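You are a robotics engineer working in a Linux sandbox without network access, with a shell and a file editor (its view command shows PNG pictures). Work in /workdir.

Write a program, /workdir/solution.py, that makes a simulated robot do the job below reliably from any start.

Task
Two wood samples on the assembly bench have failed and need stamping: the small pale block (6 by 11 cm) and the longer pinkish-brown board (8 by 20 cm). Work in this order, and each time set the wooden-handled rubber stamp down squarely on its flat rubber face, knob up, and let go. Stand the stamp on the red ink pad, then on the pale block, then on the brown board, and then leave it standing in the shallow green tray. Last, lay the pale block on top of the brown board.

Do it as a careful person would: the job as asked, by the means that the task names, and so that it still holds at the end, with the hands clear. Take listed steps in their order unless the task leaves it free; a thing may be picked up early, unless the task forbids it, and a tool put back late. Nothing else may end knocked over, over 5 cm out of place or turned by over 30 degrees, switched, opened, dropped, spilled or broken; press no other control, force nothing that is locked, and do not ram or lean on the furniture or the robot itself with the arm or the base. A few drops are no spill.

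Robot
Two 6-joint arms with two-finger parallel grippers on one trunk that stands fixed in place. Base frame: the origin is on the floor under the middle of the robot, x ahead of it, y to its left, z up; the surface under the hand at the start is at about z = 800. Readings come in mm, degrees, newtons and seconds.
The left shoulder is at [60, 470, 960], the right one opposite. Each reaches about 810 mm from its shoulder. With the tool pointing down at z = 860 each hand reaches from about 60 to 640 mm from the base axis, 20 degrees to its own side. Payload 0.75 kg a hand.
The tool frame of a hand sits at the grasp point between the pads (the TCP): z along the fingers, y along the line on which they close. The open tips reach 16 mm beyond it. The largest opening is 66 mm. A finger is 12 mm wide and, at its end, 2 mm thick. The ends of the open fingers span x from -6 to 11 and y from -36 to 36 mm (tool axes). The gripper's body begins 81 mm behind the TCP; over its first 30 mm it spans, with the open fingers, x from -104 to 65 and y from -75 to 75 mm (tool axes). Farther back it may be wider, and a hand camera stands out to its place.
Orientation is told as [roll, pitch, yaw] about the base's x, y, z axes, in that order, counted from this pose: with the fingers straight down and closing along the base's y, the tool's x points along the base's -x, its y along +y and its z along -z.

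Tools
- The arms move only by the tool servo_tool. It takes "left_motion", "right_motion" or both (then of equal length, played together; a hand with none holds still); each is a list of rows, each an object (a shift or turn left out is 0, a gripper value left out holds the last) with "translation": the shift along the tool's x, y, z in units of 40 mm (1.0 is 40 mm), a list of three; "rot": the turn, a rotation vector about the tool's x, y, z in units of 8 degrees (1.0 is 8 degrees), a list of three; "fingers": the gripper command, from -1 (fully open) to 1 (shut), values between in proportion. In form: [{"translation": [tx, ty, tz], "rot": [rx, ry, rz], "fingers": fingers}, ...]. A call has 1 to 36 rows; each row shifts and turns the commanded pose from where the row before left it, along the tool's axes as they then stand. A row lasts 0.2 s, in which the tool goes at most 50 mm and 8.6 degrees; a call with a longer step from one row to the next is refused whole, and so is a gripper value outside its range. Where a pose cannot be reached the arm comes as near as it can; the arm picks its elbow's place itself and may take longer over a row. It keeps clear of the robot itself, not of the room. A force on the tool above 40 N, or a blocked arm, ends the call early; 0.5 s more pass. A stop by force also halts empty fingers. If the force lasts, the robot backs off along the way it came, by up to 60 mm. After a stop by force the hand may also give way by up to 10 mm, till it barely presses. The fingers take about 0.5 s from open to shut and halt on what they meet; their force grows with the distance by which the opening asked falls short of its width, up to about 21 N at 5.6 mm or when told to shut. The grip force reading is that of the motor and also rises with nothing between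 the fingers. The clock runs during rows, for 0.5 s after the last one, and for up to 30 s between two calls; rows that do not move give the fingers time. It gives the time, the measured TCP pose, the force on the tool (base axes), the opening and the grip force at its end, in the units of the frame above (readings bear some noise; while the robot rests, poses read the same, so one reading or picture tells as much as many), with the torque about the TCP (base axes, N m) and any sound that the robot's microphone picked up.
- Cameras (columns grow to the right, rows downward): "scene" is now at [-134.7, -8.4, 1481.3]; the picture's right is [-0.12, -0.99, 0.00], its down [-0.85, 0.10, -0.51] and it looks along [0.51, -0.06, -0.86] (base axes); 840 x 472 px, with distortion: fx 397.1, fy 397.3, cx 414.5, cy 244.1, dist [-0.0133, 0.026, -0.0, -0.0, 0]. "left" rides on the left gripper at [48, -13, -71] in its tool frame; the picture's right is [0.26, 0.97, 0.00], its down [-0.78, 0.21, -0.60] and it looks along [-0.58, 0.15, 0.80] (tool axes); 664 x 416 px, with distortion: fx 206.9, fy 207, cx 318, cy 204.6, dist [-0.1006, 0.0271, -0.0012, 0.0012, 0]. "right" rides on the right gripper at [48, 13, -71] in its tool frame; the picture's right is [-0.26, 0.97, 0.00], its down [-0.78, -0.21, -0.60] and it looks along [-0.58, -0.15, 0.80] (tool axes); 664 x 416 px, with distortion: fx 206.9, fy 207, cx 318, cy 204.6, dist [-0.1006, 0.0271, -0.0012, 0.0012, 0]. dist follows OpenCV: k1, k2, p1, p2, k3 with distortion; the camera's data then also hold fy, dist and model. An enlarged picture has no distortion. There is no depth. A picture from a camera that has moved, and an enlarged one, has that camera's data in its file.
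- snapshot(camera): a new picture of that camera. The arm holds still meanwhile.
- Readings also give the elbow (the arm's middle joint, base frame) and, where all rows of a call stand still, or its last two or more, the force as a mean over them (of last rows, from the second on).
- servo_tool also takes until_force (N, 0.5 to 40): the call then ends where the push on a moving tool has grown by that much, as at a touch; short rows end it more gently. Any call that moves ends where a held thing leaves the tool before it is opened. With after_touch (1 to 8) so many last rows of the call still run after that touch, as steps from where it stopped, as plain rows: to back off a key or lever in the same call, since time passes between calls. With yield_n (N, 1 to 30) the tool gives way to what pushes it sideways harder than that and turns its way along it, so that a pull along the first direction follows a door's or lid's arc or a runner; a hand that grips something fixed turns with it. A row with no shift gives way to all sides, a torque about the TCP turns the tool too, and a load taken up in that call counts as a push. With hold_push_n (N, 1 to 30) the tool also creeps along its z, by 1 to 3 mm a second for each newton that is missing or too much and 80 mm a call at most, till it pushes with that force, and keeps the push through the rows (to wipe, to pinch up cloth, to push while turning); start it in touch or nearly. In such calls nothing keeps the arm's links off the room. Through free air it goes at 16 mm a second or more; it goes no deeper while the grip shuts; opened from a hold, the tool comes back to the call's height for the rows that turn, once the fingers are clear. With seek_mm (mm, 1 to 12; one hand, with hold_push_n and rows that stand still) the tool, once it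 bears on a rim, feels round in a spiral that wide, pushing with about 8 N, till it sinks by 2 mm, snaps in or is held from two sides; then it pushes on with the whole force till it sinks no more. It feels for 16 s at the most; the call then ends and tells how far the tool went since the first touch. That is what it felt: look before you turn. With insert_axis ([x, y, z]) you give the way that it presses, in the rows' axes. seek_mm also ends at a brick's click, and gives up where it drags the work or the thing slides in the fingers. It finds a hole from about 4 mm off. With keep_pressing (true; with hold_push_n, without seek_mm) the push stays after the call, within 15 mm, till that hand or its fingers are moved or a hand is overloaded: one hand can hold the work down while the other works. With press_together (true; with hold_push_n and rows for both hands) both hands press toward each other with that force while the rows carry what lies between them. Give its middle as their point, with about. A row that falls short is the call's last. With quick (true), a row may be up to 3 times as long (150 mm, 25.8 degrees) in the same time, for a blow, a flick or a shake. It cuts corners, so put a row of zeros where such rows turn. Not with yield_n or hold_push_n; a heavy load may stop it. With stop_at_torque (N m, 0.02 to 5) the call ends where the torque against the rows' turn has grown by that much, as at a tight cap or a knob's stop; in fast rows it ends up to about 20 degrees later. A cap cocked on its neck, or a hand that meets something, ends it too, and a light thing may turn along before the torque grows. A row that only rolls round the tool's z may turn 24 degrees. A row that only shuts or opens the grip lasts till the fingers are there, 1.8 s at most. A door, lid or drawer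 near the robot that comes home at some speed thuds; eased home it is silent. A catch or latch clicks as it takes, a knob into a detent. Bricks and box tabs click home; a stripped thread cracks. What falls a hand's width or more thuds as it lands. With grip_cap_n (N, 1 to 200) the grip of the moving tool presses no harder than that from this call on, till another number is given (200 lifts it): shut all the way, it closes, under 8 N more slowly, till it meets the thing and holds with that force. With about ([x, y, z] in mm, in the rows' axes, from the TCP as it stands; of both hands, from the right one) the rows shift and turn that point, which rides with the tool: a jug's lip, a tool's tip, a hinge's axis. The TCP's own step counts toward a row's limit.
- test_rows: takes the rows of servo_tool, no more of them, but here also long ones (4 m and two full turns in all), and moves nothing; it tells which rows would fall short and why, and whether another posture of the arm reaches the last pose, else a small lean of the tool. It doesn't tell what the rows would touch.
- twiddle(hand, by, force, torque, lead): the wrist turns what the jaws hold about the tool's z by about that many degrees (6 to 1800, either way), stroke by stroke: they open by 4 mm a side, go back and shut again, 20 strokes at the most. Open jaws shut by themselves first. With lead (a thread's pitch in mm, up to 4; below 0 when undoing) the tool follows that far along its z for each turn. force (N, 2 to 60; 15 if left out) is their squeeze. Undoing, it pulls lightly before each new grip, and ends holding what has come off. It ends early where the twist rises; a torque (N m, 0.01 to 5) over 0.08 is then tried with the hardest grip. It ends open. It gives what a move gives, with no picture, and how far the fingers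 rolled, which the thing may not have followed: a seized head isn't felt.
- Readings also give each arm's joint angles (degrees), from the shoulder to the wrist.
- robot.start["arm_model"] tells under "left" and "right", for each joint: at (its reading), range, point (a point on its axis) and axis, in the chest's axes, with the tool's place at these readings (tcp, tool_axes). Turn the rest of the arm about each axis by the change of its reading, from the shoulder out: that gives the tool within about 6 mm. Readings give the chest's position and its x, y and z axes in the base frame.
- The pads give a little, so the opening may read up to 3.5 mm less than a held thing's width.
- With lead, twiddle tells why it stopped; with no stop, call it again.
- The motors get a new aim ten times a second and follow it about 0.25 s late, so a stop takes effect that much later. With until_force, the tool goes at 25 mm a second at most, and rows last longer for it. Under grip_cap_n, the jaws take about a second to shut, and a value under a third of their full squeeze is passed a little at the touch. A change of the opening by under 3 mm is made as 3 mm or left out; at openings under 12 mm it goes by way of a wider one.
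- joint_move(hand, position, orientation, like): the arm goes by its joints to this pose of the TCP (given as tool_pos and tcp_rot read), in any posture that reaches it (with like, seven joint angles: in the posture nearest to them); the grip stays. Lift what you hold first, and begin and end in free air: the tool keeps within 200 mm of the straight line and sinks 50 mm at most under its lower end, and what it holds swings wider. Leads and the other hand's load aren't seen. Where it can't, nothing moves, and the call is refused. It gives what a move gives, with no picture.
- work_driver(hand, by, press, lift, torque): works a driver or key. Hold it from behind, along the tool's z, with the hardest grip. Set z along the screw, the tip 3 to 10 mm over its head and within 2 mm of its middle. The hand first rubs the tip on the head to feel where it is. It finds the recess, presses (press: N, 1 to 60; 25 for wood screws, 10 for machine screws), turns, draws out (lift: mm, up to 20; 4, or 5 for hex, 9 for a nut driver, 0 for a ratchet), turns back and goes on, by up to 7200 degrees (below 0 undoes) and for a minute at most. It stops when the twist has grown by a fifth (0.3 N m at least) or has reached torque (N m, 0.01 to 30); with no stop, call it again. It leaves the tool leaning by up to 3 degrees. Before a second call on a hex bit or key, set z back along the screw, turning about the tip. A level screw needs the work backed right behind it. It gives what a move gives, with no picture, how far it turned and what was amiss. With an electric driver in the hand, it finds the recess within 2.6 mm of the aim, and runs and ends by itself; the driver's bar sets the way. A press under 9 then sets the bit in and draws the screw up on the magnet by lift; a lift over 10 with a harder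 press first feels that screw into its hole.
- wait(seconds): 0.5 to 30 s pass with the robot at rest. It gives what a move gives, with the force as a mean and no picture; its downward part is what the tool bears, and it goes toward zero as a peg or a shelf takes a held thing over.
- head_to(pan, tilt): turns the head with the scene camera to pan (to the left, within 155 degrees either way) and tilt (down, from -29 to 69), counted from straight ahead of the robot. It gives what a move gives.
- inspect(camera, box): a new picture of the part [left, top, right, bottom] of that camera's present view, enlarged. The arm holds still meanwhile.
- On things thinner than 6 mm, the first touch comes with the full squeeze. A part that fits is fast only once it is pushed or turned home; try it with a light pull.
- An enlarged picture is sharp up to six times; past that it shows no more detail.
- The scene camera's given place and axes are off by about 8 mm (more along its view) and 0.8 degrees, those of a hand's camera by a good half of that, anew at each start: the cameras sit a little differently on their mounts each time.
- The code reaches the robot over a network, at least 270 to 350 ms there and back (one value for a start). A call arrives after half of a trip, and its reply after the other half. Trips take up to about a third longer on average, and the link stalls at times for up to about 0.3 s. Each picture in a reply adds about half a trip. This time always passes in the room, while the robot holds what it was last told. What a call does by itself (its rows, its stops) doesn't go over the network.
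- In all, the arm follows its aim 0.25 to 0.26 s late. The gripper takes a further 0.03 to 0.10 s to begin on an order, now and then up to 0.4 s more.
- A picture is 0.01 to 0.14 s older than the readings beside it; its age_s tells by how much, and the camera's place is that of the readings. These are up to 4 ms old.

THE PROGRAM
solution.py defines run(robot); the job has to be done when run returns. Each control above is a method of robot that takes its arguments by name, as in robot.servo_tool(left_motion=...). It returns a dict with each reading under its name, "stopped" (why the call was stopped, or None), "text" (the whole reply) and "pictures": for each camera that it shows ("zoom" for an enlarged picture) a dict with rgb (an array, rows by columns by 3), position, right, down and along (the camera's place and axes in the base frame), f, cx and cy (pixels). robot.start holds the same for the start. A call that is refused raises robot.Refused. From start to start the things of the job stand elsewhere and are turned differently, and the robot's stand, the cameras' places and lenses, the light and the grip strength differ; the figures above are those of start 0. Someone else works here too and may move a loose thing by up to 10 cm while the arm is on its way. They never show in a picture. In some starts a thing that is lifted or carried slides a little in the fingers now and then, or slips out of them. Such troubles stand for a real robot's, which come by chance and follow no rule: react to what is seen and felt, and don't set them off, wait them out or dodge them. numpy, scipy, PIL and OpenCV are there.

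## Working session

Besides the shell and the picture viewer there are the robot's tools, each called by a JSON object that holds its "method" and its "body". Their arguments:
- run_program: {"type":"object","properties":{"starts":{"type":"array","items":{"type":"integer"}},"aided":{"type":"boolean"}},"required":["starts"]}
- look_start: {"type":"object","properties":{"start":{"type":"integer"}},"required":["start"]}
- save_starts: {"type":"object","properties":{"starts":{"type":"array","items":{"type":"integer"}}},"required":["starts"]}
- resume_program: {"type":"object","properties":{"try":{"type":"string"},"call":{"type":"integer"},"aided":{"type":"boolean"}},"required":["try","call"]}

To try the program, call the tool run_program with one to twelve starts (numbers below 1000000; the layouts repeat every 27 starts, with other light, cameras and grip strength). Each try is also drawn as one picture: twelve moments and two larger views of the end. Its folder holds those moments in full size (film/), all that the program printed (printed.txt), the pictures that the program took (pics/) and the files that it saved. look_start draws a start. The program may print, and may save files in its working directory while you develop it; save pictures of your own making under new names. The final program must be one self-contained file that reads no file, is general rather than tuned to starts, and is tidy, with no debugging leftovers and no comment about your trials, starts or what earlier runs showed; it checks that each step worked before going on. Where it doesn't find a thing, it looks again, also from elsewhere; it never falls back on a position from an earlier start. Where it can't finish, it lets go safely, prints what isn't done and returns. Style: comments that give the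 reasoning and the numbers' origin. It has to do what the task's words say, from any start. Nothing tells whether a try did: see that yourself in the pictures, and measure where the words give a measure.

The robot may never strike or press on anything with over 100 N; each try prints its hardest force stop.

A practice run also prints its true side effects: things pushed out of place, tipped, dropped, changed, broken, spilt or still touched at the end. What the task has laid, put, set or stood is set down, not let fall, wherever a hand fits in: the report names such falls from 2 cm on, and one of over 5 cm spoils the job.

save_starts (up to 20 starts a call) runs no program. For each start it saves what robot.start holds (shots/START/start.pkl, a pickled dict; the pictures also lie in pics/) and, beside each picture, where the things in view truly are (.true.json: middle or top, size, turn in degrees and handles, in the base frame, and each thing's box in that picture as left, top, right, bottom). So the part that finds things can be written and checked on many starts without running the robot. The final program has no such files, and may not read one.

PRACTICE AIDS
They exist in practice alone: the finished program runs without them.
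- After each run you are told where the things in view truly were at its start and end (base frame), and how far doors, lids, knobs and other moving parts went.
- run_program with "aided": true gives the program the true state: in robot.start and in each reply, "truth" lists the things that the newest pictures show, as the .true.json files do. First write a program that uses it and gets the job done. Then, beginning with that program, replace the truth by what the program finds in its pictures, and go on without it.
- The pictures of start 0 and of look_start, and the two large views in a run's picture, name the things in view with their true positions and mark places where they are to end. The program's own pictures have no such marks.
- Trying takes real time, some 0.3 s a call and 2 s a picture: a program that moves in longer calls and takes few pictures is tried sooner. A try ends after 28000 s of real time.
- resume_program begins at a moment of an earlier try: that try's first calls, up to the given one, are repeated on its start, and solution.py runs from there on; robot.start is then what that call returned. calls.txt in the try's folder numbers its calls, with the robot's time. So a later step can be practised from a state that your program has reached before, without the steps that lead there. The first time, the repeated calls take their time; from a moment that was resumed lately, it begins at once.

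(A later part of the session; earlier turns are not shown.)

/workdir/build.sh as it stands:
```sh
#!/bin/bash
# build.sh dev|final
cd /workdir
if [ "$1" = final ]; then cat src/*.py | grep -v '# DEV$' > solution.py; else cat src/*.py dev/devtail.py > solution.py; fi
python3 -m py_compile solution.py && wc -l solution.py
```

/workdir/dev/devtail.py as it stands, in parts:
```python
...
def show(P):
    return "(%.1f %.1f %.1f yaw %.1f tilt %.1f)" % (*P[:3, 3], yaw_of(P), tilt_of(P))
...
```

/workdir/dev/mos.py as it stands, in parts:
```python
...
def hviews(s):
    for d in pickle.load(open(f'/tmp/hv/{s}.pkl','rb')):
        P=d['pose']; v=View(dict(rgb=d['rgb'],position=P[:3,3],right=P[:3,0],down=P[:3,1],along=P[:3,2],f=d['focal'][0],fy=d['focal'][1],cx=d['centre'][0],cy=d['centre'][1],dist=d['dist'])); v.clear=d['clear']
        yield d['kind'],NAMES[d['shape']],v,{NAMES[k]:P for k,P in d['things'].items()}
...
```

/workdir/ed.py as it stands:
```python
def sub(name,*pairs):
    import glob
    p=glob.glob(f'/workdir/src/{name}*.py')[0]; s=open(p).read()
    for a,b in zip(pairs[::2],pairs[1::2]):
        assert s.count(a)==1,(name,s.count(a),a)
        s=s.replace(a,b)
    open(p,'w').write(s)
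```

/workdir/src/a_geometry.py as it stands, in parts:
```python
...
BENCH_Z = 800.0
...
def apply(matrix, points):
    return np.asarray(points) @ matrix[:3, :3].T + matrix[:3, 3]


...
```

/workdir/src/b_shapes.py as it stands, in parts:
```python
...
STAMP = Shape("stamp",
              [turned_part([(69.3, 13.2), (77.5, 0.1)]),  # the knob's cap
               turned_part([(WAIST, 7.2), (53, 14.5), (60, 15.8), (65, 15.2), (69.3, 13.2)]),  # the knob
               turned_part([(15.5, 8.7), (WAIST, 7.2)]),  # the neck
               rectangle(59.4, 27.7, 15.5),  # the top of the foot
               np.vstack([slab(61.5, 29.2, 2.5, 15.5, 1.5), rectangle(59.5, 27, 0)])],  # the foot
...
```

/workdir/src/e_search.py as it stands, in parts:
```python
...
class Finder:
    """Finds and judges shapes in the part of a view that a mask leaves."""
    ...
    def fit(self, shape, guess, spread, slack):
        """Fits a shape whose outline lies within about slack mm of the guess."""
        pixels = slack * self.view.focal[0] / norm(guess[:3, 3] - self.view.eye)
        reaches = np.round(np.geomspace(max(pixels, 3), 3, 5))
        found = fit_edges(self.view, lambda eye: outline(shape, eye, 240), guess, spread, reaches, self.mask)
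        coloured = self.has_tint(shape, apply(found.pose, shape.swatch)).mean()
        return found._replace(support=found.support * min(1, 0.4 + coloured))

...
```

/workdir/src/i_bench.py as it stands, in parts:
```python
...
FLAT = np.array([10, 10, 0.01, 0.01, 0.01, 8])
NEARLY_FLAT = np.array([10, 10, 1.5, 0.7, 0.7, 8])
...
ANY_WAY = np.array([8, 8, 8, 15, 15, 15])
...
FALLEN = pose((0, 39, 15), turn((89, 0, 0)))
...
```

```bash
cd /workdir && cat src/j_*.py; cat /tmp/mk.py
```

```text
# ---------------------------------------------------------------------------
# The job
# ---------------------------------------------------------------------------

STEPS = [(STAMP, PAD), (STAMP, BLOCK), (STAMP, BOARD), (STAMP, TRAY), (BLOCK, BOARD)]
TRAVEL_Z = BENCH_Z + 160  # the open fingers pass 35 mm over the stamp where it stands on the board
AWKWARD = 10  # the cost of a plan that is near more than one limit
ATTEMPTS = 12  # at each step


class Job:
    def __init__(self, robot):
        self.robot = robot
        self.hands = [Hand(robot, side) for side in ("left", "right")]
        self.bench = Bench(robot)
        self.undone = list(STEPS)
        self.busy = set(self.hands)  # the hands that are over the bench
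        self.origin = None  # where the held thing was taken from
        self.released_on = None  # the target on which a thing was last let go

    # --- Getting about ---

    def overhead(self, hand, tool):
        """A pose at travelling height over the given one, drawn toward the shoulder if it is far out."""
        tool = nudged(tool, max(0, TRAVEL_Z - tool[2, 3]) * UP)
        stretch = hand.arm.stretch(nudged(tool, -hand.error))
        excess = norm(stretch[:2]) - np.sqrt(570 ** 2 - stretch[2] ** 2)
        return nudged(tool, -max(0, excess) * unit(stretch[:2]))

    def rise(self, hand):
        if hand.pose[2, 3] < TRAVEL_Z - 15:
            hand.move(self.overhead(hand, hand.pose), 25)

    def park(self, hands):
        """Takes these hands to where they neither hide the bench nor are in the other's way."""
        for hand in [hand for hand in hands if hand in self.busy]:
            self.rise(hand)
            hand.travel(pose(hand.arm.shoulder + (160, 0, 120), DOWN))
            self.busy.remove(hand)

    def go_to(self, hand, tool):
        """Brings an empty hand to this pose, over the top of everything."""
        self.park([other for other in self.hands if other is not hand])
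        self.busy.add(hand)
        self.rise(hand)
        hand.travel(self.overhead(hand, tool))
        hand.move(tool, 20)

    # --- Looking ---

    def survey(self):
        """Finds all things with the arms out of the way."""
        self.park(self.hands)
        if self.bench.map is None:
            self.calibrate()
        else:
            self.bench.find_all(self.bench.overview())

    def calibrate(self):
        """The first survey, which also measures how far the cameras and the hands are off."""
        self.robot.head_to(pan=3, tilt=51)  # has the whole work area in the overview
        for hand in self.hands:
            hand.find_mount()
        view, pictures = self.bench.overview(), self.robot.start["pictures"]
        self.bench.find_all(view)
        self.bench.level(view, [hand.view(pictures[hand.side]) for hand in self.hands])
        self.bench.find_all(view)
        for hand in self.hands:
            self.look(hand, pictures[hand.side])

    def hunt(self, shapes):
        """Looks through the hands' cameras for any of these things that the overview didn't show."""
        for (ahead, inward), hand in itertools.product(((280, 290), (420, 290), (260, 440), (300, 80)), self.hands):
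            missing = [shape for shape in shapes if shape not in self.bench.things]
            if missing:
                spot = hand.arm.shoulder + (ahead, -inward * np.sign(hand.arm.shoulder[1]), 30)
                self.go_to(hand, pose(spot, DOWN))
                view = self.look(hand)
                for shape in missing:
                    self.bench.find(view, shape, NEARLY_FLAT)
                dump(view, self.bench.things)  # DEV
        for shape in set(shapes) - set(self.bench.things):
            raise Trouble(f"the {shape} is nowhere to be seen")

    def look(self, hand, picture=None):
        """A picture from the hand's camera, by which the hand's true pose is corrected as well."""
        view = hand.view(picture)
        tool = view.pose @ inverse(hand.mount)
        read = nudged(tool, -hand.error)
        angles = hand.arm.angles(read)[0]
        if hand.held:
            self.bench.things[hand.held] = tool @ inverse(hand.grip)
        if self.bench.locate(view, hand.doubt(angles)) is not None:
            hand.error, hand.located = step_between(read, view.pose @ inverse(hand.mount)), angles
        log("  look", hand.side, hand.located is angles, "error", hand.error, "q", angles)  # DEV
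        return view

    def sight(self, hand, shape):
        """Measures where a resting thing is, through the camera of the hand that is to take it."""
        view, guess = self.look(hand), self.bench.things[shape]
        fit = max((self.bench.fit(view, shape, guess, NEARLY_FLAT, slack) for slack in (5, 12)), key=merit)
        log("  sight", shape, step_between(guess, fit.pose), f"{fit.support:.2f} {fit.seen:.2f}")  # DEV
        dump(view, {**self.bench.things, shape: fit.pose})  # DEV
        if fit.support < shape.least_merit or fit.seen < 0.4:
            self.bench.find(view, shape, NEARLY_FLAT)  # a second viewpoint gives the next survey a lead
            raise Trouble(f"the {shape} isn't where it was")
        self.bench.things[shape] = fit.pose
        if norm(step_between(guess, fit.pose)[3:5]) > 5:
            raise Trouble(f"the {shape} is tilted otherwise than the grip was chosen for")

    def sight_held(self, hand):
        """Measures how the thing sits in the fingers, where it may have slid or swung."""
        view = self.look(hand)
        shape, guess = hand.held, hand.pose @ inverse(hand.grip)
        finder, closing = Finder(view, view.clear), hand.pose[:3, 1]
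        fit = finder.fit(shape, guess, ANY_WAY / 2, 4)
        if fit.support < SURE:
            slid = [nudged(hand.pose, np.append(-drop * UP, angle * closing)) @ inverse(hand.grip)
                    for drop in (0, 6, 12) for angle in range(-36, 37, 12)]
            fit = max([fit] + [finder.fit(shape, other, ANY_WAY / 2, 5) for other in slid], key=merit)
        log("  held", shape, step_between(guess, fit.pose), f"{fit.support:.2f} {fit.seen:.2f}", hand.width)  # DEV
        if fit.support < SURE or norm(step_between(guess, fit.pose)) > 4: dump(view, {**self.bench.things, shape: fit.pose})  # DEV
        if fit.support < 0.5:
            raise Trouble(f"the {shape} isn't to be seen in the fingers")
        self.bench.things[shape], hand.grip = fit.pose, inverse(fit.pose) @ hand.pose

    def past_arm(self, view, hand):
        """Masks the arm, and what it holds, in a view from the scene camera."""
        self.bench.things[hand.held] = hand.pose @ inverse(hand.grip)
        view.clear = view.without(hand.hulls())
        return view

    def has_moved(self, target, hand):
        """Whether what shows of the target past the arm disagrees with where it was."""
        view, place = self.past_arm(self.bench.closeup(target), hand), self.bench.things[target]
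        fit = self.bench.fit(view, target, place, FLAT / 10, 2)
        log("  check", target, step_between(place, fit.pose), f"{fit.support:.2f} {fit.seen:.2f}")  # DEV
        dump(view, self.bench.things)  # DEV
        return fit.seen > 0.15 and (fit.support < 0.6 or norm(step_between(place, fit.pose)) > 5)

    # --- Taking, carrying and setting down ---

    def fetch(self, hand, shape, grip):
        """Takes hold of the thing and lifts it."""
        things = self.bench.things
        self.go_to(hand, things[shape] @ grip @ pose((0, 0, -BACK_OFF)))
        if not hand.mount_found:
            hand.find_mount()
        self.sight(hand, shape)
        hand.engaged = True
        # An off-centre grip would tip the stamp, and the block leaves the fingers 3 mm on each side.
        # So the hand lines up round the knob, or with its tips 6 mm over the block.
        tolerance, above = np.array([2.5, 1.0, 2.5]), 0 if shape is STAMP else 21
        for _ in range(4):
            hand.settle(nudged(things[shape] @ grip, above * UP), tolerance, 12)
            self.sight(hand, shape)
            log("  grasp miss", step_between(hand.pose, nudged(things[shape] @ grip, above * UP))[:3] @ hand.pose[:3, :3])  # DEV
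            if hand.is_at(nudged(things[shape] @ grip, above * UP), 1.3 * tolerance):
                break
        if above and hand.lower(things[shape] @ grip, 0) > 4:
            raise Trouble(f"a finger came down on the {shape}")
        hand.held, hand.grip, self.origin = shape, inverse(things[shape]) @ hand.pose, things[shape]
        self.released_on = None
        hand.set_fingers(SHUT)
        log("  width", hand.width)  # DEV
        hand.check_hold()
        hand.settle(carried(shape, hand.grip, hand.pose), 4, 10)
        hand.check_hold()
        self.sight_held(hand)

    def carry(self, hand, place):
        """Carries the held thing till it is over the place."""
        path = route(hand, hand.held, hand.grip, hand.pose, place @ hand.grip, self.bench.others(hand.held))
        if path is None:
            raise Trouble(f"there is no way to carry the {hand.held} to its place")
        hand.follow(path)
        hand.check_hold()

    def set_down(self, hand, place, target=None):
        """Stands the held thing at the place and lets go; False, still holding it, if the target has gone."""
        self.carry(hand, place)
        if target and self.has_moved(target, hand):
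            return False
        self.sight_held(hand)
        hand.settle(nudged(place @ hand.grip, 10 * UP), 2.5, 8)
        self.sight_held(hand)  # the last chance to allow for a slide in the fingers
        log("  place miss", step_between(hand.pose, place @ hand.grip))  # DEV
        gap = hand.lower(place @ hand.grip, 12)
        log("  gap", gap, step_between(hand.pose, place @ hand.grip))  # DEV
        hand.check_hold()
        if target and self.has_moved(target, hand):
            return False
        if not -9 < gap < 8:  # heights are known to about 5 mm, and the lowest thing is 14 mm high
            raise Trouble(f"the {hand.held} didn't touch down at the expected height")
        self.released_on = target
        self.let_go(hand)
        return True

    def deliver(self, hand, place, target):
        """Sets the held thing down, and follows the target if that is moved meanwhile."""
        shape, bench = hand.held, self.bench
        for _ in range(3):
            if self.set_down(hand, place, target):
                return
            hand.move(carried(shape, hand.grip, hand.pose), 10)
            if not bench.find(self.past_arm(bench.overview(), hand), target, FLAT):
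                raise Trouble(f"the {target} isn't where it was")
            plan = plan_transfer([hand], shape, bench.things[shape], (hand.grip[None], np.zeros(1)),
                                 places_on(shape, target, bench.things[target]), bench.others(shape))
            if plan is None:
                raise Trouble(f"the {target} has been moved out of this grip's reach")
            place = plan.place
        raise Trouble(f"the {target} keeps moving")

    def let_go(self, hand):
        """Opens the fingers and draws them back, clear of whatever is between them."""
        if hand.held:
            self.bench.things[hand.held] = hand.pose @ inverse(hand.grip)
        hand.held = None
        if hand.width < OPENING - 3:
            hand.set_fingers(OPEN)
        hand.move(hand.pose @ pose((0, 0, -BACK_OFF)), 12)
        hand.engaged = False

    def put_back(self, hand):
        """Sets the held thing down where it came from, or else on bare bench, or else where it is."""
        for place in itertools.chain([self.origin], itertools.islice(self.bench.free_places(hand.held), 60)):
            with suppress(Trouble):
                hand.check_hold()
                self.set_down(hand, place)
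            if not hand.is_holding():
                return
        hand.lower(nudged(carried(hand.held, hand.grip, hand.pose), (BENCH_Z - CARRY_Z) * UP), 12)

    def empty_hands(self):
        for hand in self.hands:
            if hand.is_holding():
                self.put_back(hand)
            if hand.engaged:
                self.let_go(hand)

    # --- Steps ---

    def plan(self, shape, target, failed):
        """A plan and where it leads: to the target, or to None, the bench, for a better grip.

        Grips like those that have failed, given as the tool's poses, are avoided.
        """
        bench = self.bench
        where, others = bench.things[shape], bench.others(shape)
        grips, costs = grips_for(shape)
        for tool in failed:
            costs += [2 * np.exp(-norm(step_between(tool, where @ grip) / 25) ** 2) for grip in grips]

        def best(start, places):
            return plan_transfer(self.hands, shape, start, (grips, costs), places, others)

        places = places_on(shape, target, bench.things[target])
        direct, relay = best(where, places), None
        # An inked stamp would mark the bench, so standing it there is a last resort.
        if not direct or (direct.cost > AWKWARD and (shape is BLOCK or has_fallen(where))):
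            limit = direct.cost - 4 if direct else np.inf
            for place in itertools.islice(bench.free_places(shape), 300):
                marks = shape is STAMP and not has_fallen(place)
                first = best(where, (place[None], np.array([AWKWARD * marks])))
                second = first and first.cost < limit and best(place, places)
                if second and second.cost < limit:
                    relay, limit = first, max(first.cost, second.cost) - 1
                    if limit < AWKWARD / 2:
                        break
        if not (direct or relay):
            raise Trouble(f"no hand can bring the {shape} to the {target}")
        return (relay, None) if relay else (direct, target)

    def do(self, shape, target):
        """Does one step and sees that it is done, beginning again whenever something goes wrong."""
        self.released_on, failed = None, []
        for attempt in range(ATTEMPTS):
            try:
                if attempt or self.busy:
                    self.empty_hands()
                    self.survey()
                self.hunt((shape, target))
                log("room", self.released_on, self.bench.room_on(shape, target))  # DEV
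                if self.released_on is target and self.bench.stands_on(shape, target):
                    return True
                plan, goal = self.plan(shape, target, failed)
                log("plan", shape, goal, plan.hand.side, f"{plan.cost:.1f}", show(self.bench.things[shape] @ plan.grip), show(plan.place @ plan.grip))  # DEV
                failed.append(self.bench.things[shape] @ plan.grip)  # it counts only if there is another attempt
                self.fetch(plan.hand, shape, plan.grip)
                self.deliver(plan.hand, plan.place, goal)
            except Trouble as trouble:
                log("TROUBLE", trouble)  # DEV
                print(f"{shape} to {target}: {trouble}")
        return False

    def work(self):
        """Does the steps in their order, and the last two again if what they did hasn't held."""
        for _ in range(3):
            while self.undone:
                if not self.do(*self.undone[0]):
                    return
                self.undone.pop(0)
            self.undone = [step for step in STEPS[-2:] if not self.bench.stands_on(*step)]


def run(robot):
    robot = Logged(robot)  # DEV
    job = Job(robot)
    try:
        job.work()
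    finally:
        log("undone", [tuple(map(str, step)) for step in job.undone])  # DEV
        for shape, target in job.undone:
            print(f"Not done: {shape} on {target}")
        with suppress(Trouble):
            job.empty_hands()
            job.park(job.hands)
exec(open('/workdir/dev/mos.py').read())
def save(v,T,name): pickle.dump((dict(rgb=v.rgb,position=v.eye,right=v.pose[:3,0],down=v.pose[:3,1],along=v.pose[:3,2],f=v.focal[0],cx=v.centre[0],cy=v.centre[1]),{s.name:P for s,P in T.items()}),open(f'/tmp/ms/{name}.pkl','wb'))
for s,ns in ((110,(1,3)),(112,(1,2)),(108,(4,)),(111,(4,))):
    S=surveys(f'014_start{s}')
    for n in ns:
        v,T=S[n]; T=dict(T); sh=STAMP if s in(110,112) else BLOCK; T[sh]=S[n-1][1][sh] if sh is STAMP else nudged(T[BOARD],(0,0,30)); save(v,T,f'{s}_g{n}')
        b=Bench(None); b.things=T; t=time.time(); b.find(v,sh,FLAT); print(s,n,'%.1fs'%(time.time()-t))
        b.map=BenchMap(v,v.without(bodies(T),6))
        if sh in T:
            j=Job(FakeRobot(pickle.load(open(f'/workdir/shots/{s%27}/start.pkl','rb')))); j.bench=b
            try: p,g=j.plan(sh,PAD if sh is STAMP else BOARD,[]); print('   ',p.hand.side,p.cost,g,show(T[sh]@p.grip))
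            except Trouble as e: print('   ',e)
for s in (106,107,127,128):
  out=[]
  for n in range(5):
    v,T=ms(f'{s}_{n}')
    if s==106 and n>=3: T[STAMP]=upright(357,-1,830,0)
    f=Finder(v,v.clear); r=f.refine(STAMP,T[STAMP],FLAT,5); out.append((round(r.support,2).item(),f.has_tint(STAMP,apply(r.pose,STAMP.swatch)).sum().item()))
  print(s,out)
for s in (109,111):
  out=[]
  for k,sh,v,T in hviews(s):
    if sh is STAMP: f=Finder(v,v.clear); r=f.fit(STAMP,T[STAMP],ANY_WAY/2,4); out.append((round(r.support,2).item(),f.has_tint(STAMP,apply(r.pose,STAMP.swatch)).sum().item()))
  print(s,out)
```

```bash
cd /workdir && python3 - <<'E'
from ed import sub
sub('e_', """        return found._replace(support=found.support * min(1, 0.4 + coloured))
""", """        sunk = apply(found.pose, shape.corners)[:, 2].min() < BENCH_Z - 6
        return found._replace(support=0.0 if sunk else found.support * min(1, 0.4 + coloured))
""")
sub('i_', "[(FALLEN, NEARLY_FLAT), (FALLEN, ANY_WAY)]", "[(FALLEN, FLAT), (FALLEN, ANY_WAY)]")
print('ok')
E
./build.sh dev && cd dev && timeout 550 python3 /tmp/mk.py
```

```text
ok
1492 solution.py
survey stamp (447.1 99.3 815.0 yaw 87.8 tilt 89.0) 0.69 1.00
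110 1 2.3s
    left 6.5210226581703505 None (480.7 98.0 823.0 yaw 177.8 tilt 169.0)
survey stamp (481.5 93.1 811.7 yaw -59.6 tilt 89.3) 0.81 1.00
110 3 2.4s
    left 8.835398794674441 None (455.5 77.8 819.4 yaw -149.6 tilt 170.7)
survey stamp (337.1 -28.5 815.0 yaw 99.8 tilt 89.0) 0.84 1.00
112 1 2.3s
    right 5.318341028312011 None (370.2 -22.7 823.0 yaw -170.2 tilt 169.0)
survey stamp (410.3 12.7 815.0 yaw 99.5 tilt 89.0) 0.88 1.00
112 2 2.4s
    left 9.583963202680362 None (467.7 22.3 823.6 yaw -170.5 tilt 151.0)
survey pale block (392.2 -207.6 800.0 yaw 91.8 tilt 0.0) 0.62 1.00
108 4 30.6s
survey pale block (392.7 -10.9 814.3 yaw 2.3 tilt 29.9) 0.89 1.00
111 4 4.1s
    right 9.006602710235125 None (388.8 -23.4 835.9 yaw -2.7 tilt 148.8)
106 [(0.95, 9), (0.89, 9), (0.88, 9), (0.94, 9), (0.94, 9)]
107 [(0.96, 9), (0.94, 9), (0.96, 9), (0.94, 9), (0.96, 9)]
127 [(0.89, 9), (0.85, 9), (0.93, 9), (0.89, 9), (0.95, 9)]
128 [(0.94, 9), (0.88, 9), (0.92, 9), (0.91, 9), (0.94, 9)]Traceback (most recent call last):
  File "/tmp/mk.py", line 23, in <module>
    if sh is STAMP: f=Finder(v,v.clear); r=f.fit(STAMP,T[STAMP],ANY_WAY/2,4); out.append((round(r.support,2).item(),f.has_tint(STAMP,apply(r.pose,STAMP.swatch)).sum().item()))
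                                                                                          ^^^^^^^^^^^^^^^^^^^^^^^
AttributeError: 'float' object has no attribute 'item'
```

```bash
cd /workdir/dev && cat > /tmp/mk2.py <<'E'
exec(open('/workdir/dev/mos.py').read())
for s in (109,111):
  for k,sh,v,T in hviews(s):
    if sh is STAMP:
        f=Finder(v,v.clear); r=f.fit(STAMP,T[STAMP],ANY_WAY/2,4)
        if r.support<0.8: print(s,k,show(T[STAMP]),show(r.pose),round(float(r.support),2), apply(r.pose,STAMP.corners)[:,2].min())
E
timeout 550 python3 /tmp/mk2.py; cat mos.py
```

```text
109 sight (451.2 117.1 811.1 yaw -177.5 tilt 92.0) (451.3 117.3 811.3 yaw -177.4 tilt 91.8) 0.0 793.5884103848439
# mosaics of the surveys of a run, with the logged corrections and poses
import re
exec(open('/workdir/dev/crop.py').read())
NAMES={s.name:s for s in SHAPES}
def pic(f):
    return dict(json.load(open(f[:-3]+'json')),rgb=cv2.imread(f)[...,::-1].copy())
def surveys(run):
    txt=open(f'/workdir/runs/{run}/log.txt').read()
    corr=np.array(re.search(r'level \d \[([^\]]*)\]',txt).group(1).split(),float)
    found=[]; cur={}
    for l in txt.splitlines():
        m=re.match(r'survey (.*) \((\S+) (\S+) (\S+) yaw (\S+) tilt (\S+)\)',l)
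        if m:
            cur[NAMES[m.group(1)]]=upright(*map(float,m.groups()[1:5]))
            if m.group(1)=='green tray' and len(cur)==5: found.append(cur); cur={}
    F=sorted([f for f in glob.glob(f'/workdir/runs/{run}/pics/*.png')],key=lambda f:int(os.path.basename(f).split('_')[0]))
    views=[]; i=0
    while i<len(F):
        if len(F[i:i+6])==6 and all('zoom' in f for f in F[i:i+6]) and not (i+6<len(F) and 'zoom' in F[i+6] and json.load(open(F[i][:-3]+'json'))['cy']!=json.load(open(F[i+2][:-3]+'json'))['cy']):
            b=Bench(None); b.correction=corr; it=iter(F[i:i+6]); b.enlarged=lambda m:pic(next(it))
            views.append(b.overview()); i+=6
        else: i+=1
    return list(zip(views,found[1:]))
def ms(name):
    p,T=pickle.load(open(f'/tmp/ms/{name}.pkl','rb')); return View(p),{NAMES[k]:P for k,P in T.items()}
if __name__=='__main__' and sys.argv[0].endswith('mos.py'):
    os.makedirs('/tmp/ms',exist_ok=True)
    for run in sys.argv[1:]:
        for n,(v,T) in enumerate(surveys(run)):
            pickle.dump((dict(rgb=v.rgb,position=v.eye,right=v.pose[:3,0],down=v.pose[:3,1],along=v.pose[:3,2],f=v.focal[0],cx=v.centre[0],cy=v.centre[1]),{s.name:P for s,P in T.items()}),open(f'/tmp/ms/{run[-3:]}_{n}.pkl','wb'))
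def hviews(s):
    for d in pickle.load(open(f'/tmp/hv/{s}.pkl','rb')):
        P=d['pose']; v=View(dict(rgb=d['rgb'],position=P[:3,3],right=P[:3,0],down=P[:3,1],along=P[:3,2],f=d['focal'][0],fy=d['focal'][1],cx=d['centre'][0],cy=d['centre'][1],dist=d['dist'])); v.clear=d['clear']
        yield d['kind'],NAMES[d['shape']],v,{NAMES[k]:P for k,P in d['things'].items()}
def cut(v,P,h=130):
    c=np.int32(v.project(P[:3,3]+P[:3,2]*40))-h
    return View(dict(rgb=v.rgb[c[1]:c[1]+2*h,c[0]:c[0]+2*h],position=v.eye,right=v.pose[:3,0],down=v.pose[:3,1],along=v.pose[:3,2],f=1500.,cx=v.centre[0]-c[0],cy=v.centre[1]-c[1]))
```

```bash
cd /workdir/dev && (timeout 560 python3 pl2.py plain 0 > /tmp/p0.txt 2>&1 & timeout 560 python3 pl2.py plain 1 > /tmp/p1.txt 2>&1; wait); cat /tmp/p0.txt /tmp/p1.txt
```

```text
0 r3 | r3 | r2 | r0 | r5 1s
2 l5 | r2 | l1 | r0 | l0>r5 1s
4 r2 | r2 | r1 | r0 | r4 1s
6 l0 | l1 | l0 | r1 | l2 1s
8 l5 | l5 | l0 | r1 | l2 1s
10 l4 | l4 | l0 | r3 | l2 1s
12 l6 | l6 | l4 | r0 | l1>r6 3s
14 l2 | l3 | l2 | r1 | l1>r5 3s
16 l0 | l1 | l0 | l2 | l2 1s
18 l1 | l0 | l0 | l3 | l2 1s
20 r1 | r3 | r2 | r0 | r5 1s
22 l2 | l2 | l1 | l3 | l2 1s
24 r6 | r5 | r1 | r0 | l1>r5 1s
26 l2 | l2 | l1 | r0 | l6 1s
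1 l3 | l2 | l1 | r1 | l2 1s
3 l3 | l4 | l0 | r1 | l2 1s
5 l4 | l4 | l1 | r0 | l3 1s
7 l0 | l0 | l1 | l5 | l2 1s
9 l2 | l2 | l0 | r7 | l2 1s
11 l1 | l0 | l0 | l6 | l2 1s
13 l3 | l3 | l1 | r5 | l3 1s
15 l3 | l3 | l0 | r0 | l2 1s
17 l6 | l3 | l0 | r1 | l2 1s
19 r4 | r6 | l3 | r0 | l3>r5 1s
21 l2 | l2 | l0 | l2 | l2 1s
23 l11 | l7 | l0 | r2 | l2 1s
25 l4 | l4 | l0 | r0 | l3 1s
```

```bash
cd /workdir && python3 - <<'E'
from ed import sub
sub('e_', "[:, 2].min() < BENCH_Z - 6\n", "[:, 2].min() < BENCH_Z - 10  # twice the cameras' error\n")
sub('j_', "ATTEMPTS = 12  # at each step", "ATTEMPTS = 10  # at each step")
print('ok')
E
./build.sh dev && grep -n "hook\|STEPS\[" solution.py | head; awk 'length>120' src/*.py | grep -v '# DEV$'
```

```text
ok
1492 solution.py
1441:            self.undone = [step for step in STEPS[-2:] if not self.bench.stands_on(*step)]
```

{"method": "run_program", "body": {"starts": [113,114,115,116,117,118,119,120]}}

```text
start 113: the program ran to its end; ended at 295 s after 185 calls; force stops 0; side effects: none; picture: runs/015_start113/film.png
truly, at the start (base frame, mm): rubber stamp middle [417.0, 53.0, 839.0], turned 28.0 degrees; ink pad top [585.0, 63.0, 814.0], turned -54.0 degrees; ash test piece middle [289.0, 181.0, 809.0], turned -15.0 degrees; walnut sample board middle [298.0, -48.0, 815.0], turned -72.0 degrees; kit tray top [488.0, -185.0, 804.0], turned 19.0 degrees; kit tray middle [488.0, -185.0, 815.0], turned 19.0 degrees; ink pad middle [614.0, 85.0, 808.0], turned -54.0 degrees
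truly, at the end (base frame, mm): rubber stamp middle [490.0, -184.0, 843.0], turned -161.0 degrees; ink pad top [585.0, 63.0, 814.0], turned -53.0 degrees; ash test piece middle [298.0, -47.0, 839.0], turned 109.0 degrees; walnut sample board middle [298.0, -48.0, 815.0], turned -72.0 degrees; kit tray top [488.0, -185.0, 804.0], turned 19.0 degrees; carpenter pencil middle [475.0, 527.0, 803.0], turned -92.0 degrees; stool leg middle [500.0, -520.0, 814.0], turned -90.0 degrees; moisture meter power button middle [570.0, 547.0, 836.0], slid to -0.0 (shut 0.0, open 5.0); stool leg middle [550.0, -520.0, 814.0], turned -90.0 degrees; moisture meter middle [570.0, 569.0, 814.0], turned 0.0 degrees
truly, parts that move: moisture meter power button slides from 0 (shut) to 5 (open) mm: -0 at the start, -0 to -0 on the way, -0 at the end; clamps drawer slides from 0 (shut) to 312 (open) mm: 0 at the start, 0 to 0 on the way, 0 at the end; abrasives drawer slides from 0 (shut) to 312 (open) mm: 0 at the start, 0 to 0 on the way, 0 at the end; palm sander run button slides from 0 (shut) to 5 (open) mm: -0 at the start, -0 to -0 on the way, -0 at the end; cordless driver direction slider slides from 0 (shut) to 12 (open) mm: -0 at the start, -0 to -0 on the way, -0 at the end; palm sander pad turns from 0 (shut) to 360 (open) degrees: 0 at the start, 0 to 0 on the way, 0 at the end; cordless driver trigger slides from 0 (shut) to 5 (open) mm: -0 at the start, -0 to -0 on the way, -0 at the end

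start 114: the program ran to its end; ended at 360 s after 266 calls; force stops 0; side effects: none; picture: runs/015_start114/film.png
truly, at the start (base frame, mm): rubber stamp middle [365.0, 141.0, 839.0], turned -15.0 degrees; ink pad top [565.0, 196.0, 814.0], turned -143.0 degrees; ash test piece middle [318.0, 276.0, 809.0], turned 71.0 degrees; walnut sample board middle [350.0, 47.0, 815.0], turned 0.0 degrees; kit tray top [404.0, -121.0, 804.0], turned -140.0 degrees; kit tray middle [404.0, -121.0, 815.0], turned -140.0 degrees; ink pad middle [587.0, 167.0, 808.0], turned -143.0 degrees; carpenter pencil middle [475.0, 577.0, 803.0], turned -92.0 degrees; moisture meter power button middle [570.0, 577.0, 836.0], slid to -0.0 (shut 0.0, open 5.0); cordless driver trigger middle [797.0, 260.0, 948.0], slid to -0.0 (shut 0.0, open 5.0); palm sander run button middle [738.0, 90.0, 900.0], slid to -0.0 (shut 0.0, open 5.0); driver battery middle [820.0, 260.0, 1039.0], turned -90.0 degrees; moisture meter middle [570.0, 599.0, 814.0], turned 0.0 degrees; cordless driver direction slider middle [820.0, 236.0, 978.0], slid to -0.0 (shut 0.0, open 12.0); cordless driver middle [820.0, 260.0, 925.0], turned -90.0 degrees; sander battery middle [780.0, 90.0, 934.0], turned -90.0 degrees
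truly, at the end (base frame, mm): rubber stamp middle [404.0, -119.0, 843.0], turned 41.0 degrees; ink pad top [565.0, 196.0, 814.0], turned -143.0 degrees; ash test piece middle [350.0, 45.0, 839.0], turned -180.0 degrees; walnut sample board middle [350.0, 47.0, 815.0], turned 0.0 degrees; kit tray top [404.0, -121.0, 804.0], turned -140.0 degrees; carpenter pencil middle [475.0, 577.0, 803.0], turned -92.0 degrees; stool leg middle [500.0, -470.0, 814.0], turned -90.0 degrees; stool leg middle [550.0, -470.0, 814.0], turned -90.0 degrees; moisture meter power button middle [570.0, 577.0, 836.0], slid to -0.0 (shut 0.0, open 5.0)
truly, parts that move: moisture meter power button slides from 0 (shut) to 5 (open) mm: -0 at the start, -0 to -0 on the way, -0 at the end; cordless driver trigger slides from 0 (shut) to 5 (open) mm: -0 at the start, -0 to -0 on the way, -0 at the end; palm sander run button slides from 0 (shut) to 5 (open) mm: -0 at the start, -0 to -0 on the way, -0 at the end; cordless driver direction slider slides from 0 (shut) to 12 (open) mm: -0 at the start, -0 to -0 on the way, -0 at the end; clamps drawer slides from 0 (shut) to 312 (open) mm: 0 at the start, 0 to 0 on the way, 0 at the end; abrasives drawer slides from 0 (shut) to 312 (open) mm: 0 at the start, 0 to 0 on the way, 0 at the end; palm sander pad turns from 0 (shut) to 360 (open) degrees: 0 at the start, 0 to 0 on the way, 0 at the end; bits drawer slides from 0 (shut) to 312 (open) mm: 0 at the start, 0 to 0 on the way, 0 at the end
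stamp to green tray: the green tray keeps moving

start 115: the program ran to its end; ended at 255 s after 179 calls; force stops 0; side effects: none; picture: runs/015_start115/film.png
truly, at the start (base frame, mm): rubber stamp middle [426.0, 241.0, 839.0], turned 146.0 degrees; ink pad top [543.0, 251.0, 814.0], turned -175.0 degrees; ash test piece middle [260.0, 383.0, 809.0], turned -150.0 degrees; walnut sample board middle [288.0, 130.0, 815.0], turned -88.0 degrees; kit tray top [601.0, 56.0, 804.0], turned -169.0 degrees; stool leg middle [500.0, -470.0, 814.0], turned -90.0 degrees; stool leg middle [550.0, -470.0, 814.0], turned -90.0 degrees; stool leg middle [600.0, -470.0, 814.0], turned -90.0 degrees; pencilled panel middle [590.0, -720.0, 808.0], turned 0.0 degrees; ink pad middle [546.0, 215.0, 808.0], turned -175.0 degrees; carpenter pencil middle [475.0, 577.0, 803.0], turned -92.0 degrees
truly, at the end (base frame, mm): rubber stamp middle [601.0, 54.0, 843.0], turned 11.0 degrees; ink pad top [543.0, 251.0, 814.0], turned -175.0 degrees; ash test piece middle [289.0, 130.0, 839.0], turned 92.0 degrees; walnut sample board middle [288.0, 130.0, 815.0], turned -88.0 degrees; kit tray top [601.0, 56.0, 804.0], turned -169.0 degrees; carpenter pencil middle [475.0, 577.0, 803.0], turned -92.0 degrees; stool leg middle [500.0, -470.0, 814.0], turned -90.0 degrees; stool leg middle [550.0, -470.0, 814.0], turned -90.0 degrees; clamps drawer middle [390.0, -435.0, 668.0], slid to 0.0 (shut 0.0, open 312.0)
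truly, parts that move: clamps drawer slides from 0 (shut) to 312 (open) mm: 0 at the start, 0 to 0 on the way, 0 at the end; abrasives drawer slides from 0 (shut) to 312 (open) mm: 0 at the start, 0 to 0 on the way, 0 at the end; palm sander run button slides from 0 (shut) to 5 (open) mm: -0 at the start, -0 to -0 on the way, -0 at the end; cordless driver trigger slides from 0 (shut) to 5 (open) mm: -0 at the start, -0 to -0 on the way, -0 at the end; cordless driver direction slider slides from 0 (shut) to 12 (open) mm: -0 at the start, -0 to -0 on the way, -0 at the end; palm sander pad turns from 0 (shut) to 360 (open) degrees: 0 at the start, 0 to 0 on the way, 0 at the end; moisture meter power button slides from 0 (shut) to 5 (open) mm: -0 at the start, -0 to -0 on the way, -0 at the end; bits drawer slides from 0 (shut) to 312 (open) mm: 0 at the start, 0 to 0 on the way, 0 at the end

start 116: the program ran to its end; ended at 277 s after 188 calls; force stops 0; side effects: none; picture: runs/015_start116/film.png
truly, at the start (base frame, mm): rubber stamp middle [438.0, 131.0, 839.0], turned 124.0 degrees; ink pad top [603.0, 50.0, 814.0], turned 26.0 degrees; ash test piece middle [426.0, 353.0, 809.0], turned -43.0 degrees; walnut sample board middle [269.0, -15.0, 815.0], turned 105.0 degrees; kit tray top [546.0, -126.0, 804.0], turned -166.0 degrees; kit tray middle [546.0, -126.0, 815.0], turned -166.0 degrees; ink pad middle [587.0, 83.0, 808.0], turned 26.0 degrees; palm sander run button middle [738.0, 140.0, 900.0], slid to -0.0 (shut 0.0, open 5.0); moisture meter power button middle [570.0, 600.0, 836.0], slid to -0.0 (shut 0.0, open 5.0); cordless driver trigger middle [797.0, 310.0, 948.0], slid to -0.0 (shut 0.0, open 5.0); carpenter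 pencil middle [475.0, 627.0, 803.0], turned -92.0 degrees; driver battery middle [820.0, 310.0, 1039.0], turned -90.0 degrees; moisture meter middle [570.0, 622.0, 814.0], turned 0.0 degrees; cordless driver direction slider middle [820.0, 286.0, 978.0], slid to -0.0 (shut 0.0, open 12.0); sander battery middle [780.0, 140.0, 934.0], turned -90.0 degrees; cordless driver middle [820.0, 310.0, 925.0], turned -90.0 degrees
truly, at the end (base frame, mm): rubber stamp middle [547.0, -124.0, 843.0], turned 15.0 degrees; ink pad top [603.0, 50.0, 814.0], turned 26.0 degrees; ash test piece middle [270.0, -17.0, 839.0], turned -75.0 degrees; walnut sample board middle [269.0, -15.0, 815.0], turned 105.0 degrees; kit tray top [546.0, -126.0, 804.0], turned -166.0 degrees; stool leg middle [500.0, -420.0, 814.0], turned -90.0 degrees; carpenter pencil middle [475.0, 627.0, 803.0], turned -92.0 degrees; stool leg middle [550.0, -420.0, 814.0], turned -90.0 degrees; moisture meter power button middle [570.0, 600.0, 836.0], slid to -0.0 (shut 0.0, open 5.0)
truly, parts that move: palm sander run button slides from 0 (shut) to 5 (open) mm: -0 at the start, -0 to -0 on the way, -0 at the end; moisture meter power button slides from 0 (shut) to 5 (open) mm: -0 at the start, -0 to -0 on the way, -0 at the end; cordless driver trigger slides from 0 (shut) to 5 (open) mm: -0 at the start, -0 to -0 on the way, -0 at the end; cordless driver direction slider slides from 0 (shut) to 12 (open) mm: -0 at the start, -0 to -0 on the way, -0 at the end; abrasives drawer slides from 0 (shut) to 312 (open) mm: 0 at the start, 0 to 0 on the way, 0 at the end; palm sander pad turns from 0 (shut) to 360 (open) degrees: 0 at the start, 0 to 0 on the way, 0 at the end; bits drawer slides from 0 (shut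) to 312 (open) mm: 0 at the start, 0 to 0 on the way, 0 at the end; clamps drawer slides from 0 (shut) to 312 (open) mm: 0 at the start, 0 to 0 on the way, 0 at the end

start 117: the program ran to its end; ended at 301 s after 193 calls; force stops 0; side effects: none; picture: runs/015_start117/film.png
truly, at the start (base frame, mm): rubber stamp middle [367.0, 203.0, 839.0], turned 151.0 degrees; ink pad top [617.0, 220.0, 814.0], turned 85.0 degrees; ash test piece middle [273.0, 336.0, 809.0], turned -103.0 degrees; walnut sample board middle [350.0, 108.0, 815.0], turned 0.0 degrees; kit tray top [568.0, 8.0, 804.0], turned 18.0 degrees; kit tray middle [568.0, 8.0, 815.0], turned 18.0 degrees; abrasives drawer middle [390.0, 145.0, 668.0], slid to 0.0 (shut 0.0, open 312.0); ink pad middle [581.0, 223.0, 808.0], turned 85.0 degrees; carpenter pencil middle [475.0, 627.0, 803.0], turned -92.0 degrees; palm sander run button middle [738.0, 140.0, 900.0], slid to -0.0 (shut 0.0, open 5.0)
truly, at the end (base frame, mm): rubber stamp middle [559.0, 3.0, 843.0], turned -162.0 degrees; ink pad top [617.0, 220.0, 814.0], turned 85.0 degrees; ash test piece middle [351.0, 108.0, 839.0], turned 0.0 degrees; walnut sample board middle [350.0, 108.0, 815.0], turned 0.0 degrees; kit tray top [568.0, 8.0, 804.0], turned 18.0 degrees; stool leg middle [500.0, -420.0, 814.0], turned -90.0 degrees; carpenter pencil middle [475.0, 627.0, 803.0], turned -92.0 degrees; stool leg middle [550.0, -420.0, 814.0], turned -90.0 degrees
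truly, parts that move: abrasives drawer slides from 0 (shut) to 312 (open) mm: 0 at the start, 0 to 0 on the way, 0 at the end; palm sander run button slides from 0 (shut) to 5 (open) mm: -0 at the start, -0 to -0 on the way, -0 at the end; moisture meter power button slides from 0 (shut) to 5 (open) mm: -0 at the start, -0 to -0 on the way, -0 at the end; cordless driver trigger slides from 0 (shut) to 5 (open) mm: -0 at the start, -0 to -0 on the way, -0 at the end; palm sander pad turns from 0 (shut) to 360 (open) degrees: 0 at the start, 0 to 0 on the way, 0 at the end; cordless driver direction slider slides from 0 (shut) to 12 (open) mm: -0 at the start, -0 to -0 on the way, -0 at the end; bits drawer slides from 0 (shut) to 312 (open) mm: 0 at the start, 0 to 0 on the way, 0 at the end; clamps drawer slides from 0 (shut) to 312 (open) mm: 0 at the start, 0 to 0 on the way, 0 at the end

start 118: the program ran to its end; ended at 297 s after 197 calls; force stops 0; side effects: none; picture: runs/015_start118/film.png
truly, at the start (base frame, mm): rubber stamp middle [434.0, 131.0, 839.0], turned -122.0 degrees; ink pad top [615.0, 103.0, 814.0], turned 139.0 degrees; ash test piece middle [381.0, 307.0, 809.0], turned -3.0 degrees; walnut sample board middle [330.0, 58.0, 815.0], turned -90.0 degrees; kit tray top [616.0, -116.0, 804.0], turned 173.0 degrees; ink pad middle [591.0, 75.0, 808.0], turned 139.0 degrees; kit tray middle [616.0, -116.0, 815.0], turned 173.0 degrees; abrasives drawer middle [440.0, 95.0, 668.0], slid to 0.0 (shut 0.0, open 312.0)
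truly, at the end (base frame, mm): rubber stamp middle [615.0, -117.0, 843.0], turned 172.0 degrees; ink pad top [615.0, 103.0, 814.0], turned 139.0 degrees; ash test piece middle [331.0, 57.0, 839.0], turned -90.0 degrees; walnut sample board middle [330.0, 58.0, 815.0], turned -89.0 degrees; kit tray top [616.0, -116.0, 804.0], turned 173.0 degrees; stool leg middle [550.0, -470.0, 814.0], turned -90.0 degrees; carpenter pencil middle [525.0, 577.0, 803.0], turned -92.0 degrees
truly, parts that move: abrasives drawer slides from 0 (shut) to 312 (open) mm: 0 at the start, 0 to 0 on the way, 0 at the end; clamps drawer slides from 0 (shut) to 312 (open) mm: 0 at the start, 0 to 0 on the way, 0 at the end; palm sander run button slides from 0 (shut) to 5 (open) mm: -0 at the start, -0 to -0 on the way, -0 at the end; palm sander pad turns from 0 (shut) to 360 (open) degrees: 0 at the start, 0 to 0 on the way, 0 at the end; cordless driver trigger slides from 0 (shut) to 5 (open) mm: -0 at the start, -0 to -0 on the way, -0 at the end; cordless driver direction slider slides from 0 (shut) to 12 (open) mm: -0 at the start, -0 to -0 on the way, -0 at the end; moisture meter power button slides from 0 (shut) to 5 (open) mm: -0 at the start, -0 to -0 on the way, -0 at the end; bits drawer slides from 0 (shut) to 312 (open) mm: 0 at the start, 0 to 0 on the way, 0 at the end

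start 119: the program ran to its end; ended at 272 s after 179 calls; force stops 0; side effects: none; picture: runs/015_start119/film.png
truly, at the start (base frame, mm): rubber stamp middle [414.0, 313.0, 839.0], turned 111.0 degrees; ink pad top [561.0, 238.0, 814.0], turned 17.0 degrees; ash test piece middle [296.0, 390.0, 809.0], turned -177.0 degrees; walnut sample board middle [314.0, 152.0, 815.0], turned -21.0 degrees; kit tray top [544.0, -28.0, 804.0], turned -119.0 degrees; carpenter pencil middle [475.0, 577.0, 803.0], turned -92.0 degrees; kit tray middle [544.0, -28.0, 815.0], turned -119.0 degrees; ink pad middle [551.0, 273.0, 808.0], turned 17.0 degrees; moisture meter power button middle [570.0, 702.0, 836.0], slid to -0.0 (shut 0.0, open 5.0); bits drawer middle [390.0, 625.0, 668.0], slid to 0.0 (shut 0.0, open 312.0); moisture meter middle [570.0, 724.0, 814.0], turned 0.0 degrees; beech dowel middle [670.0, 610.0, 805.0], turned -80.0 degrees
truly, at the end (base frame, mm): rubber stamp middle [544.0, -29.0, 843.0], turned -119.0 degrees; ink pad top [561.0, 238.0, 814.0], turned 17.0 degrees; ash test piece middle [314.0, 151.0, 839.0], turned 158.0 degrees; walnut sample board middle [314.0, 152.0, 815.0], turned -21.0 degrees; kit tray top [544.0, -28.0, 804.0], turned -119.0 degrees; stool leg middle [500.0, -470.0, 814.0], turned -90.0 degrees; carpenter pencil middle [475.0, 577.0, 803.0], turned -92.0 degrees; stool leg middle [550.0, -470.0, 814.0], turned -90.0 degrees
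truly, parts that move: moisture meter power button slides from 0 (shut) to 5 (open) mm: -0 at the start, -0 to -0 on the way, -0 at the end; bits drawer slides from 0 (shut) to 312 (open) mm: 0 at the start, 0 to 0 on the way, 0 at the end; clamps drawer slides from 0 (shut) to 312 (open) mm: 0 at the start, 0 to 0 on the way, 0 at the end; abrasives drawer slides from 0 (shut) to 312 (open) mm: 0 at the start, 0 to 0 on the way, 0 at the end; palm sander run button slides from 0 (shut) to 5 (open) mm: -0 at the start, -0 to -0 on the way, -0 at the end; cordless driver trigger slides from 0 (shut) to 5 (open) mm: -0 at the start, -0 to -0 on the way, -0 at the end; palm sander pad turns from 0 (shut) to 360 (open) degrees: 0 at the start, 0 to 0 on the way, 0 at the end; cordless driver direction slider slides from 0 (shut) to 12 (open) mm: -0 at the start, -0 to -0 on the way, -0 at the end

start 120: the program ran to its end; ended at 357 s after 227 calls; force stops 0; side effects: none; picture: runs/015_start120/film.png
truly, at the start (base frame, mm): rubber stamp middle [380.0, -14.0, 839.0], turned -44.0 degrees; ink pad top [609.0, 43.0, 814.0], turned 24.0 degrees; ash test piece middle [308.0, 207.0, 809.0], turned 53.0 degrees; walnut sample board middle [351.0, -147.0, 815.0], turned 165.0 degrees; kit tray top [471.0, -282.0, 804.0], turned -179.0 degrees; kit tray middle [471.0, -282.0, 815.0], turned -179.0 degrees; ink pad middle [594.0, 76.0, 808.0], turned 24.0 degrees; stool leg middle [500.0, -470.0, 814.0], turned -90.0 degrees; stool leg middle [550.0, -470.0, 814.0], turned -90.0 degrees; stool leg middle [600.0, -470.0, 814.0], turned -90.0 degrees; palm sander run button middle [738.0, 90.0, 900.0], slid to -0.0 (shut 0.0, open 5.0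); moisture meter power button middle [570.0, 450.0, 836.0], slid to -0.0 (shut 0.0, open 5.0); sander battery middle [780.0, 90.0, 934.0], turned -90.0 degrees
truly, at the end (base frame, mm): rubber stamp middle [472.0, -282.0, 843.0], turned 2.0 degrees; ink pad top [609.0, 43.0, 814.0], turned 24.0 degrees; ash test piece middle [352.0, -148.0, 839.0], turned 164.0 degrees; walnut sample board middle [351.0, -147.0, 815.0], turned 165.0 degrees; kit tray top [471.0, -282.0, 804.0], turned -179.0 degrees; stool leg middle [500.0, -470.0, 814.0], turned -90.0 degrees; carpenter pencil middle [475.0, 577.0, 803.0], turned -92.0 degrees; kit tray middle [471.0, -282.0, 815.0], turned -179.0 degrees; stool leg middle [550.0, -470.0, 814.0], turned -90.0 degrees; moisture meter power button middle [570.0, 450.0, 836.0], slid to -0.0 (shut 0.0, open 5.0); clamps drawer middle [390.0, -435.0, 668.0], slid to 0.0 (shut 0.0, open 312.0); moisture meter middle [570.0, 472.0, 814.0], turned 0.0 degrees
truly, parts that move: palm sander run button slides from 0 (shut) to 5 (open) mm: -0 at the start, -0 to -0 on the way, -0 at the end; moisture meter power button slides from 0 (shut) to 5 (open) mm: -0 at the start, -0 to -0 on the way, -0 at the end; clamps drawer slides from 0 (shut) to 312 (open) mm: 0 at the start, 0 to 0 on the way, 0 at the end; abrasives drawer slides from 0 (shut) to 312 (open) mm: 0 at the start, 0 to 0 on the way, 0 at the end; palm sander pad turns from 0 (shut) to 360 (open) degrees: 0 at the start, 0 to 0 on the way, 0 at the end; cordless driver trigger slides from 0 (shut) to 5 (open) mm: -0 at the start, -0 to -0 on the way, -0 at the end; cordless driver direction slider slides from 0 (shut) to 12 (open) mm: -0 at the start, -0 to -0 on the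 way, -0 at the end
```

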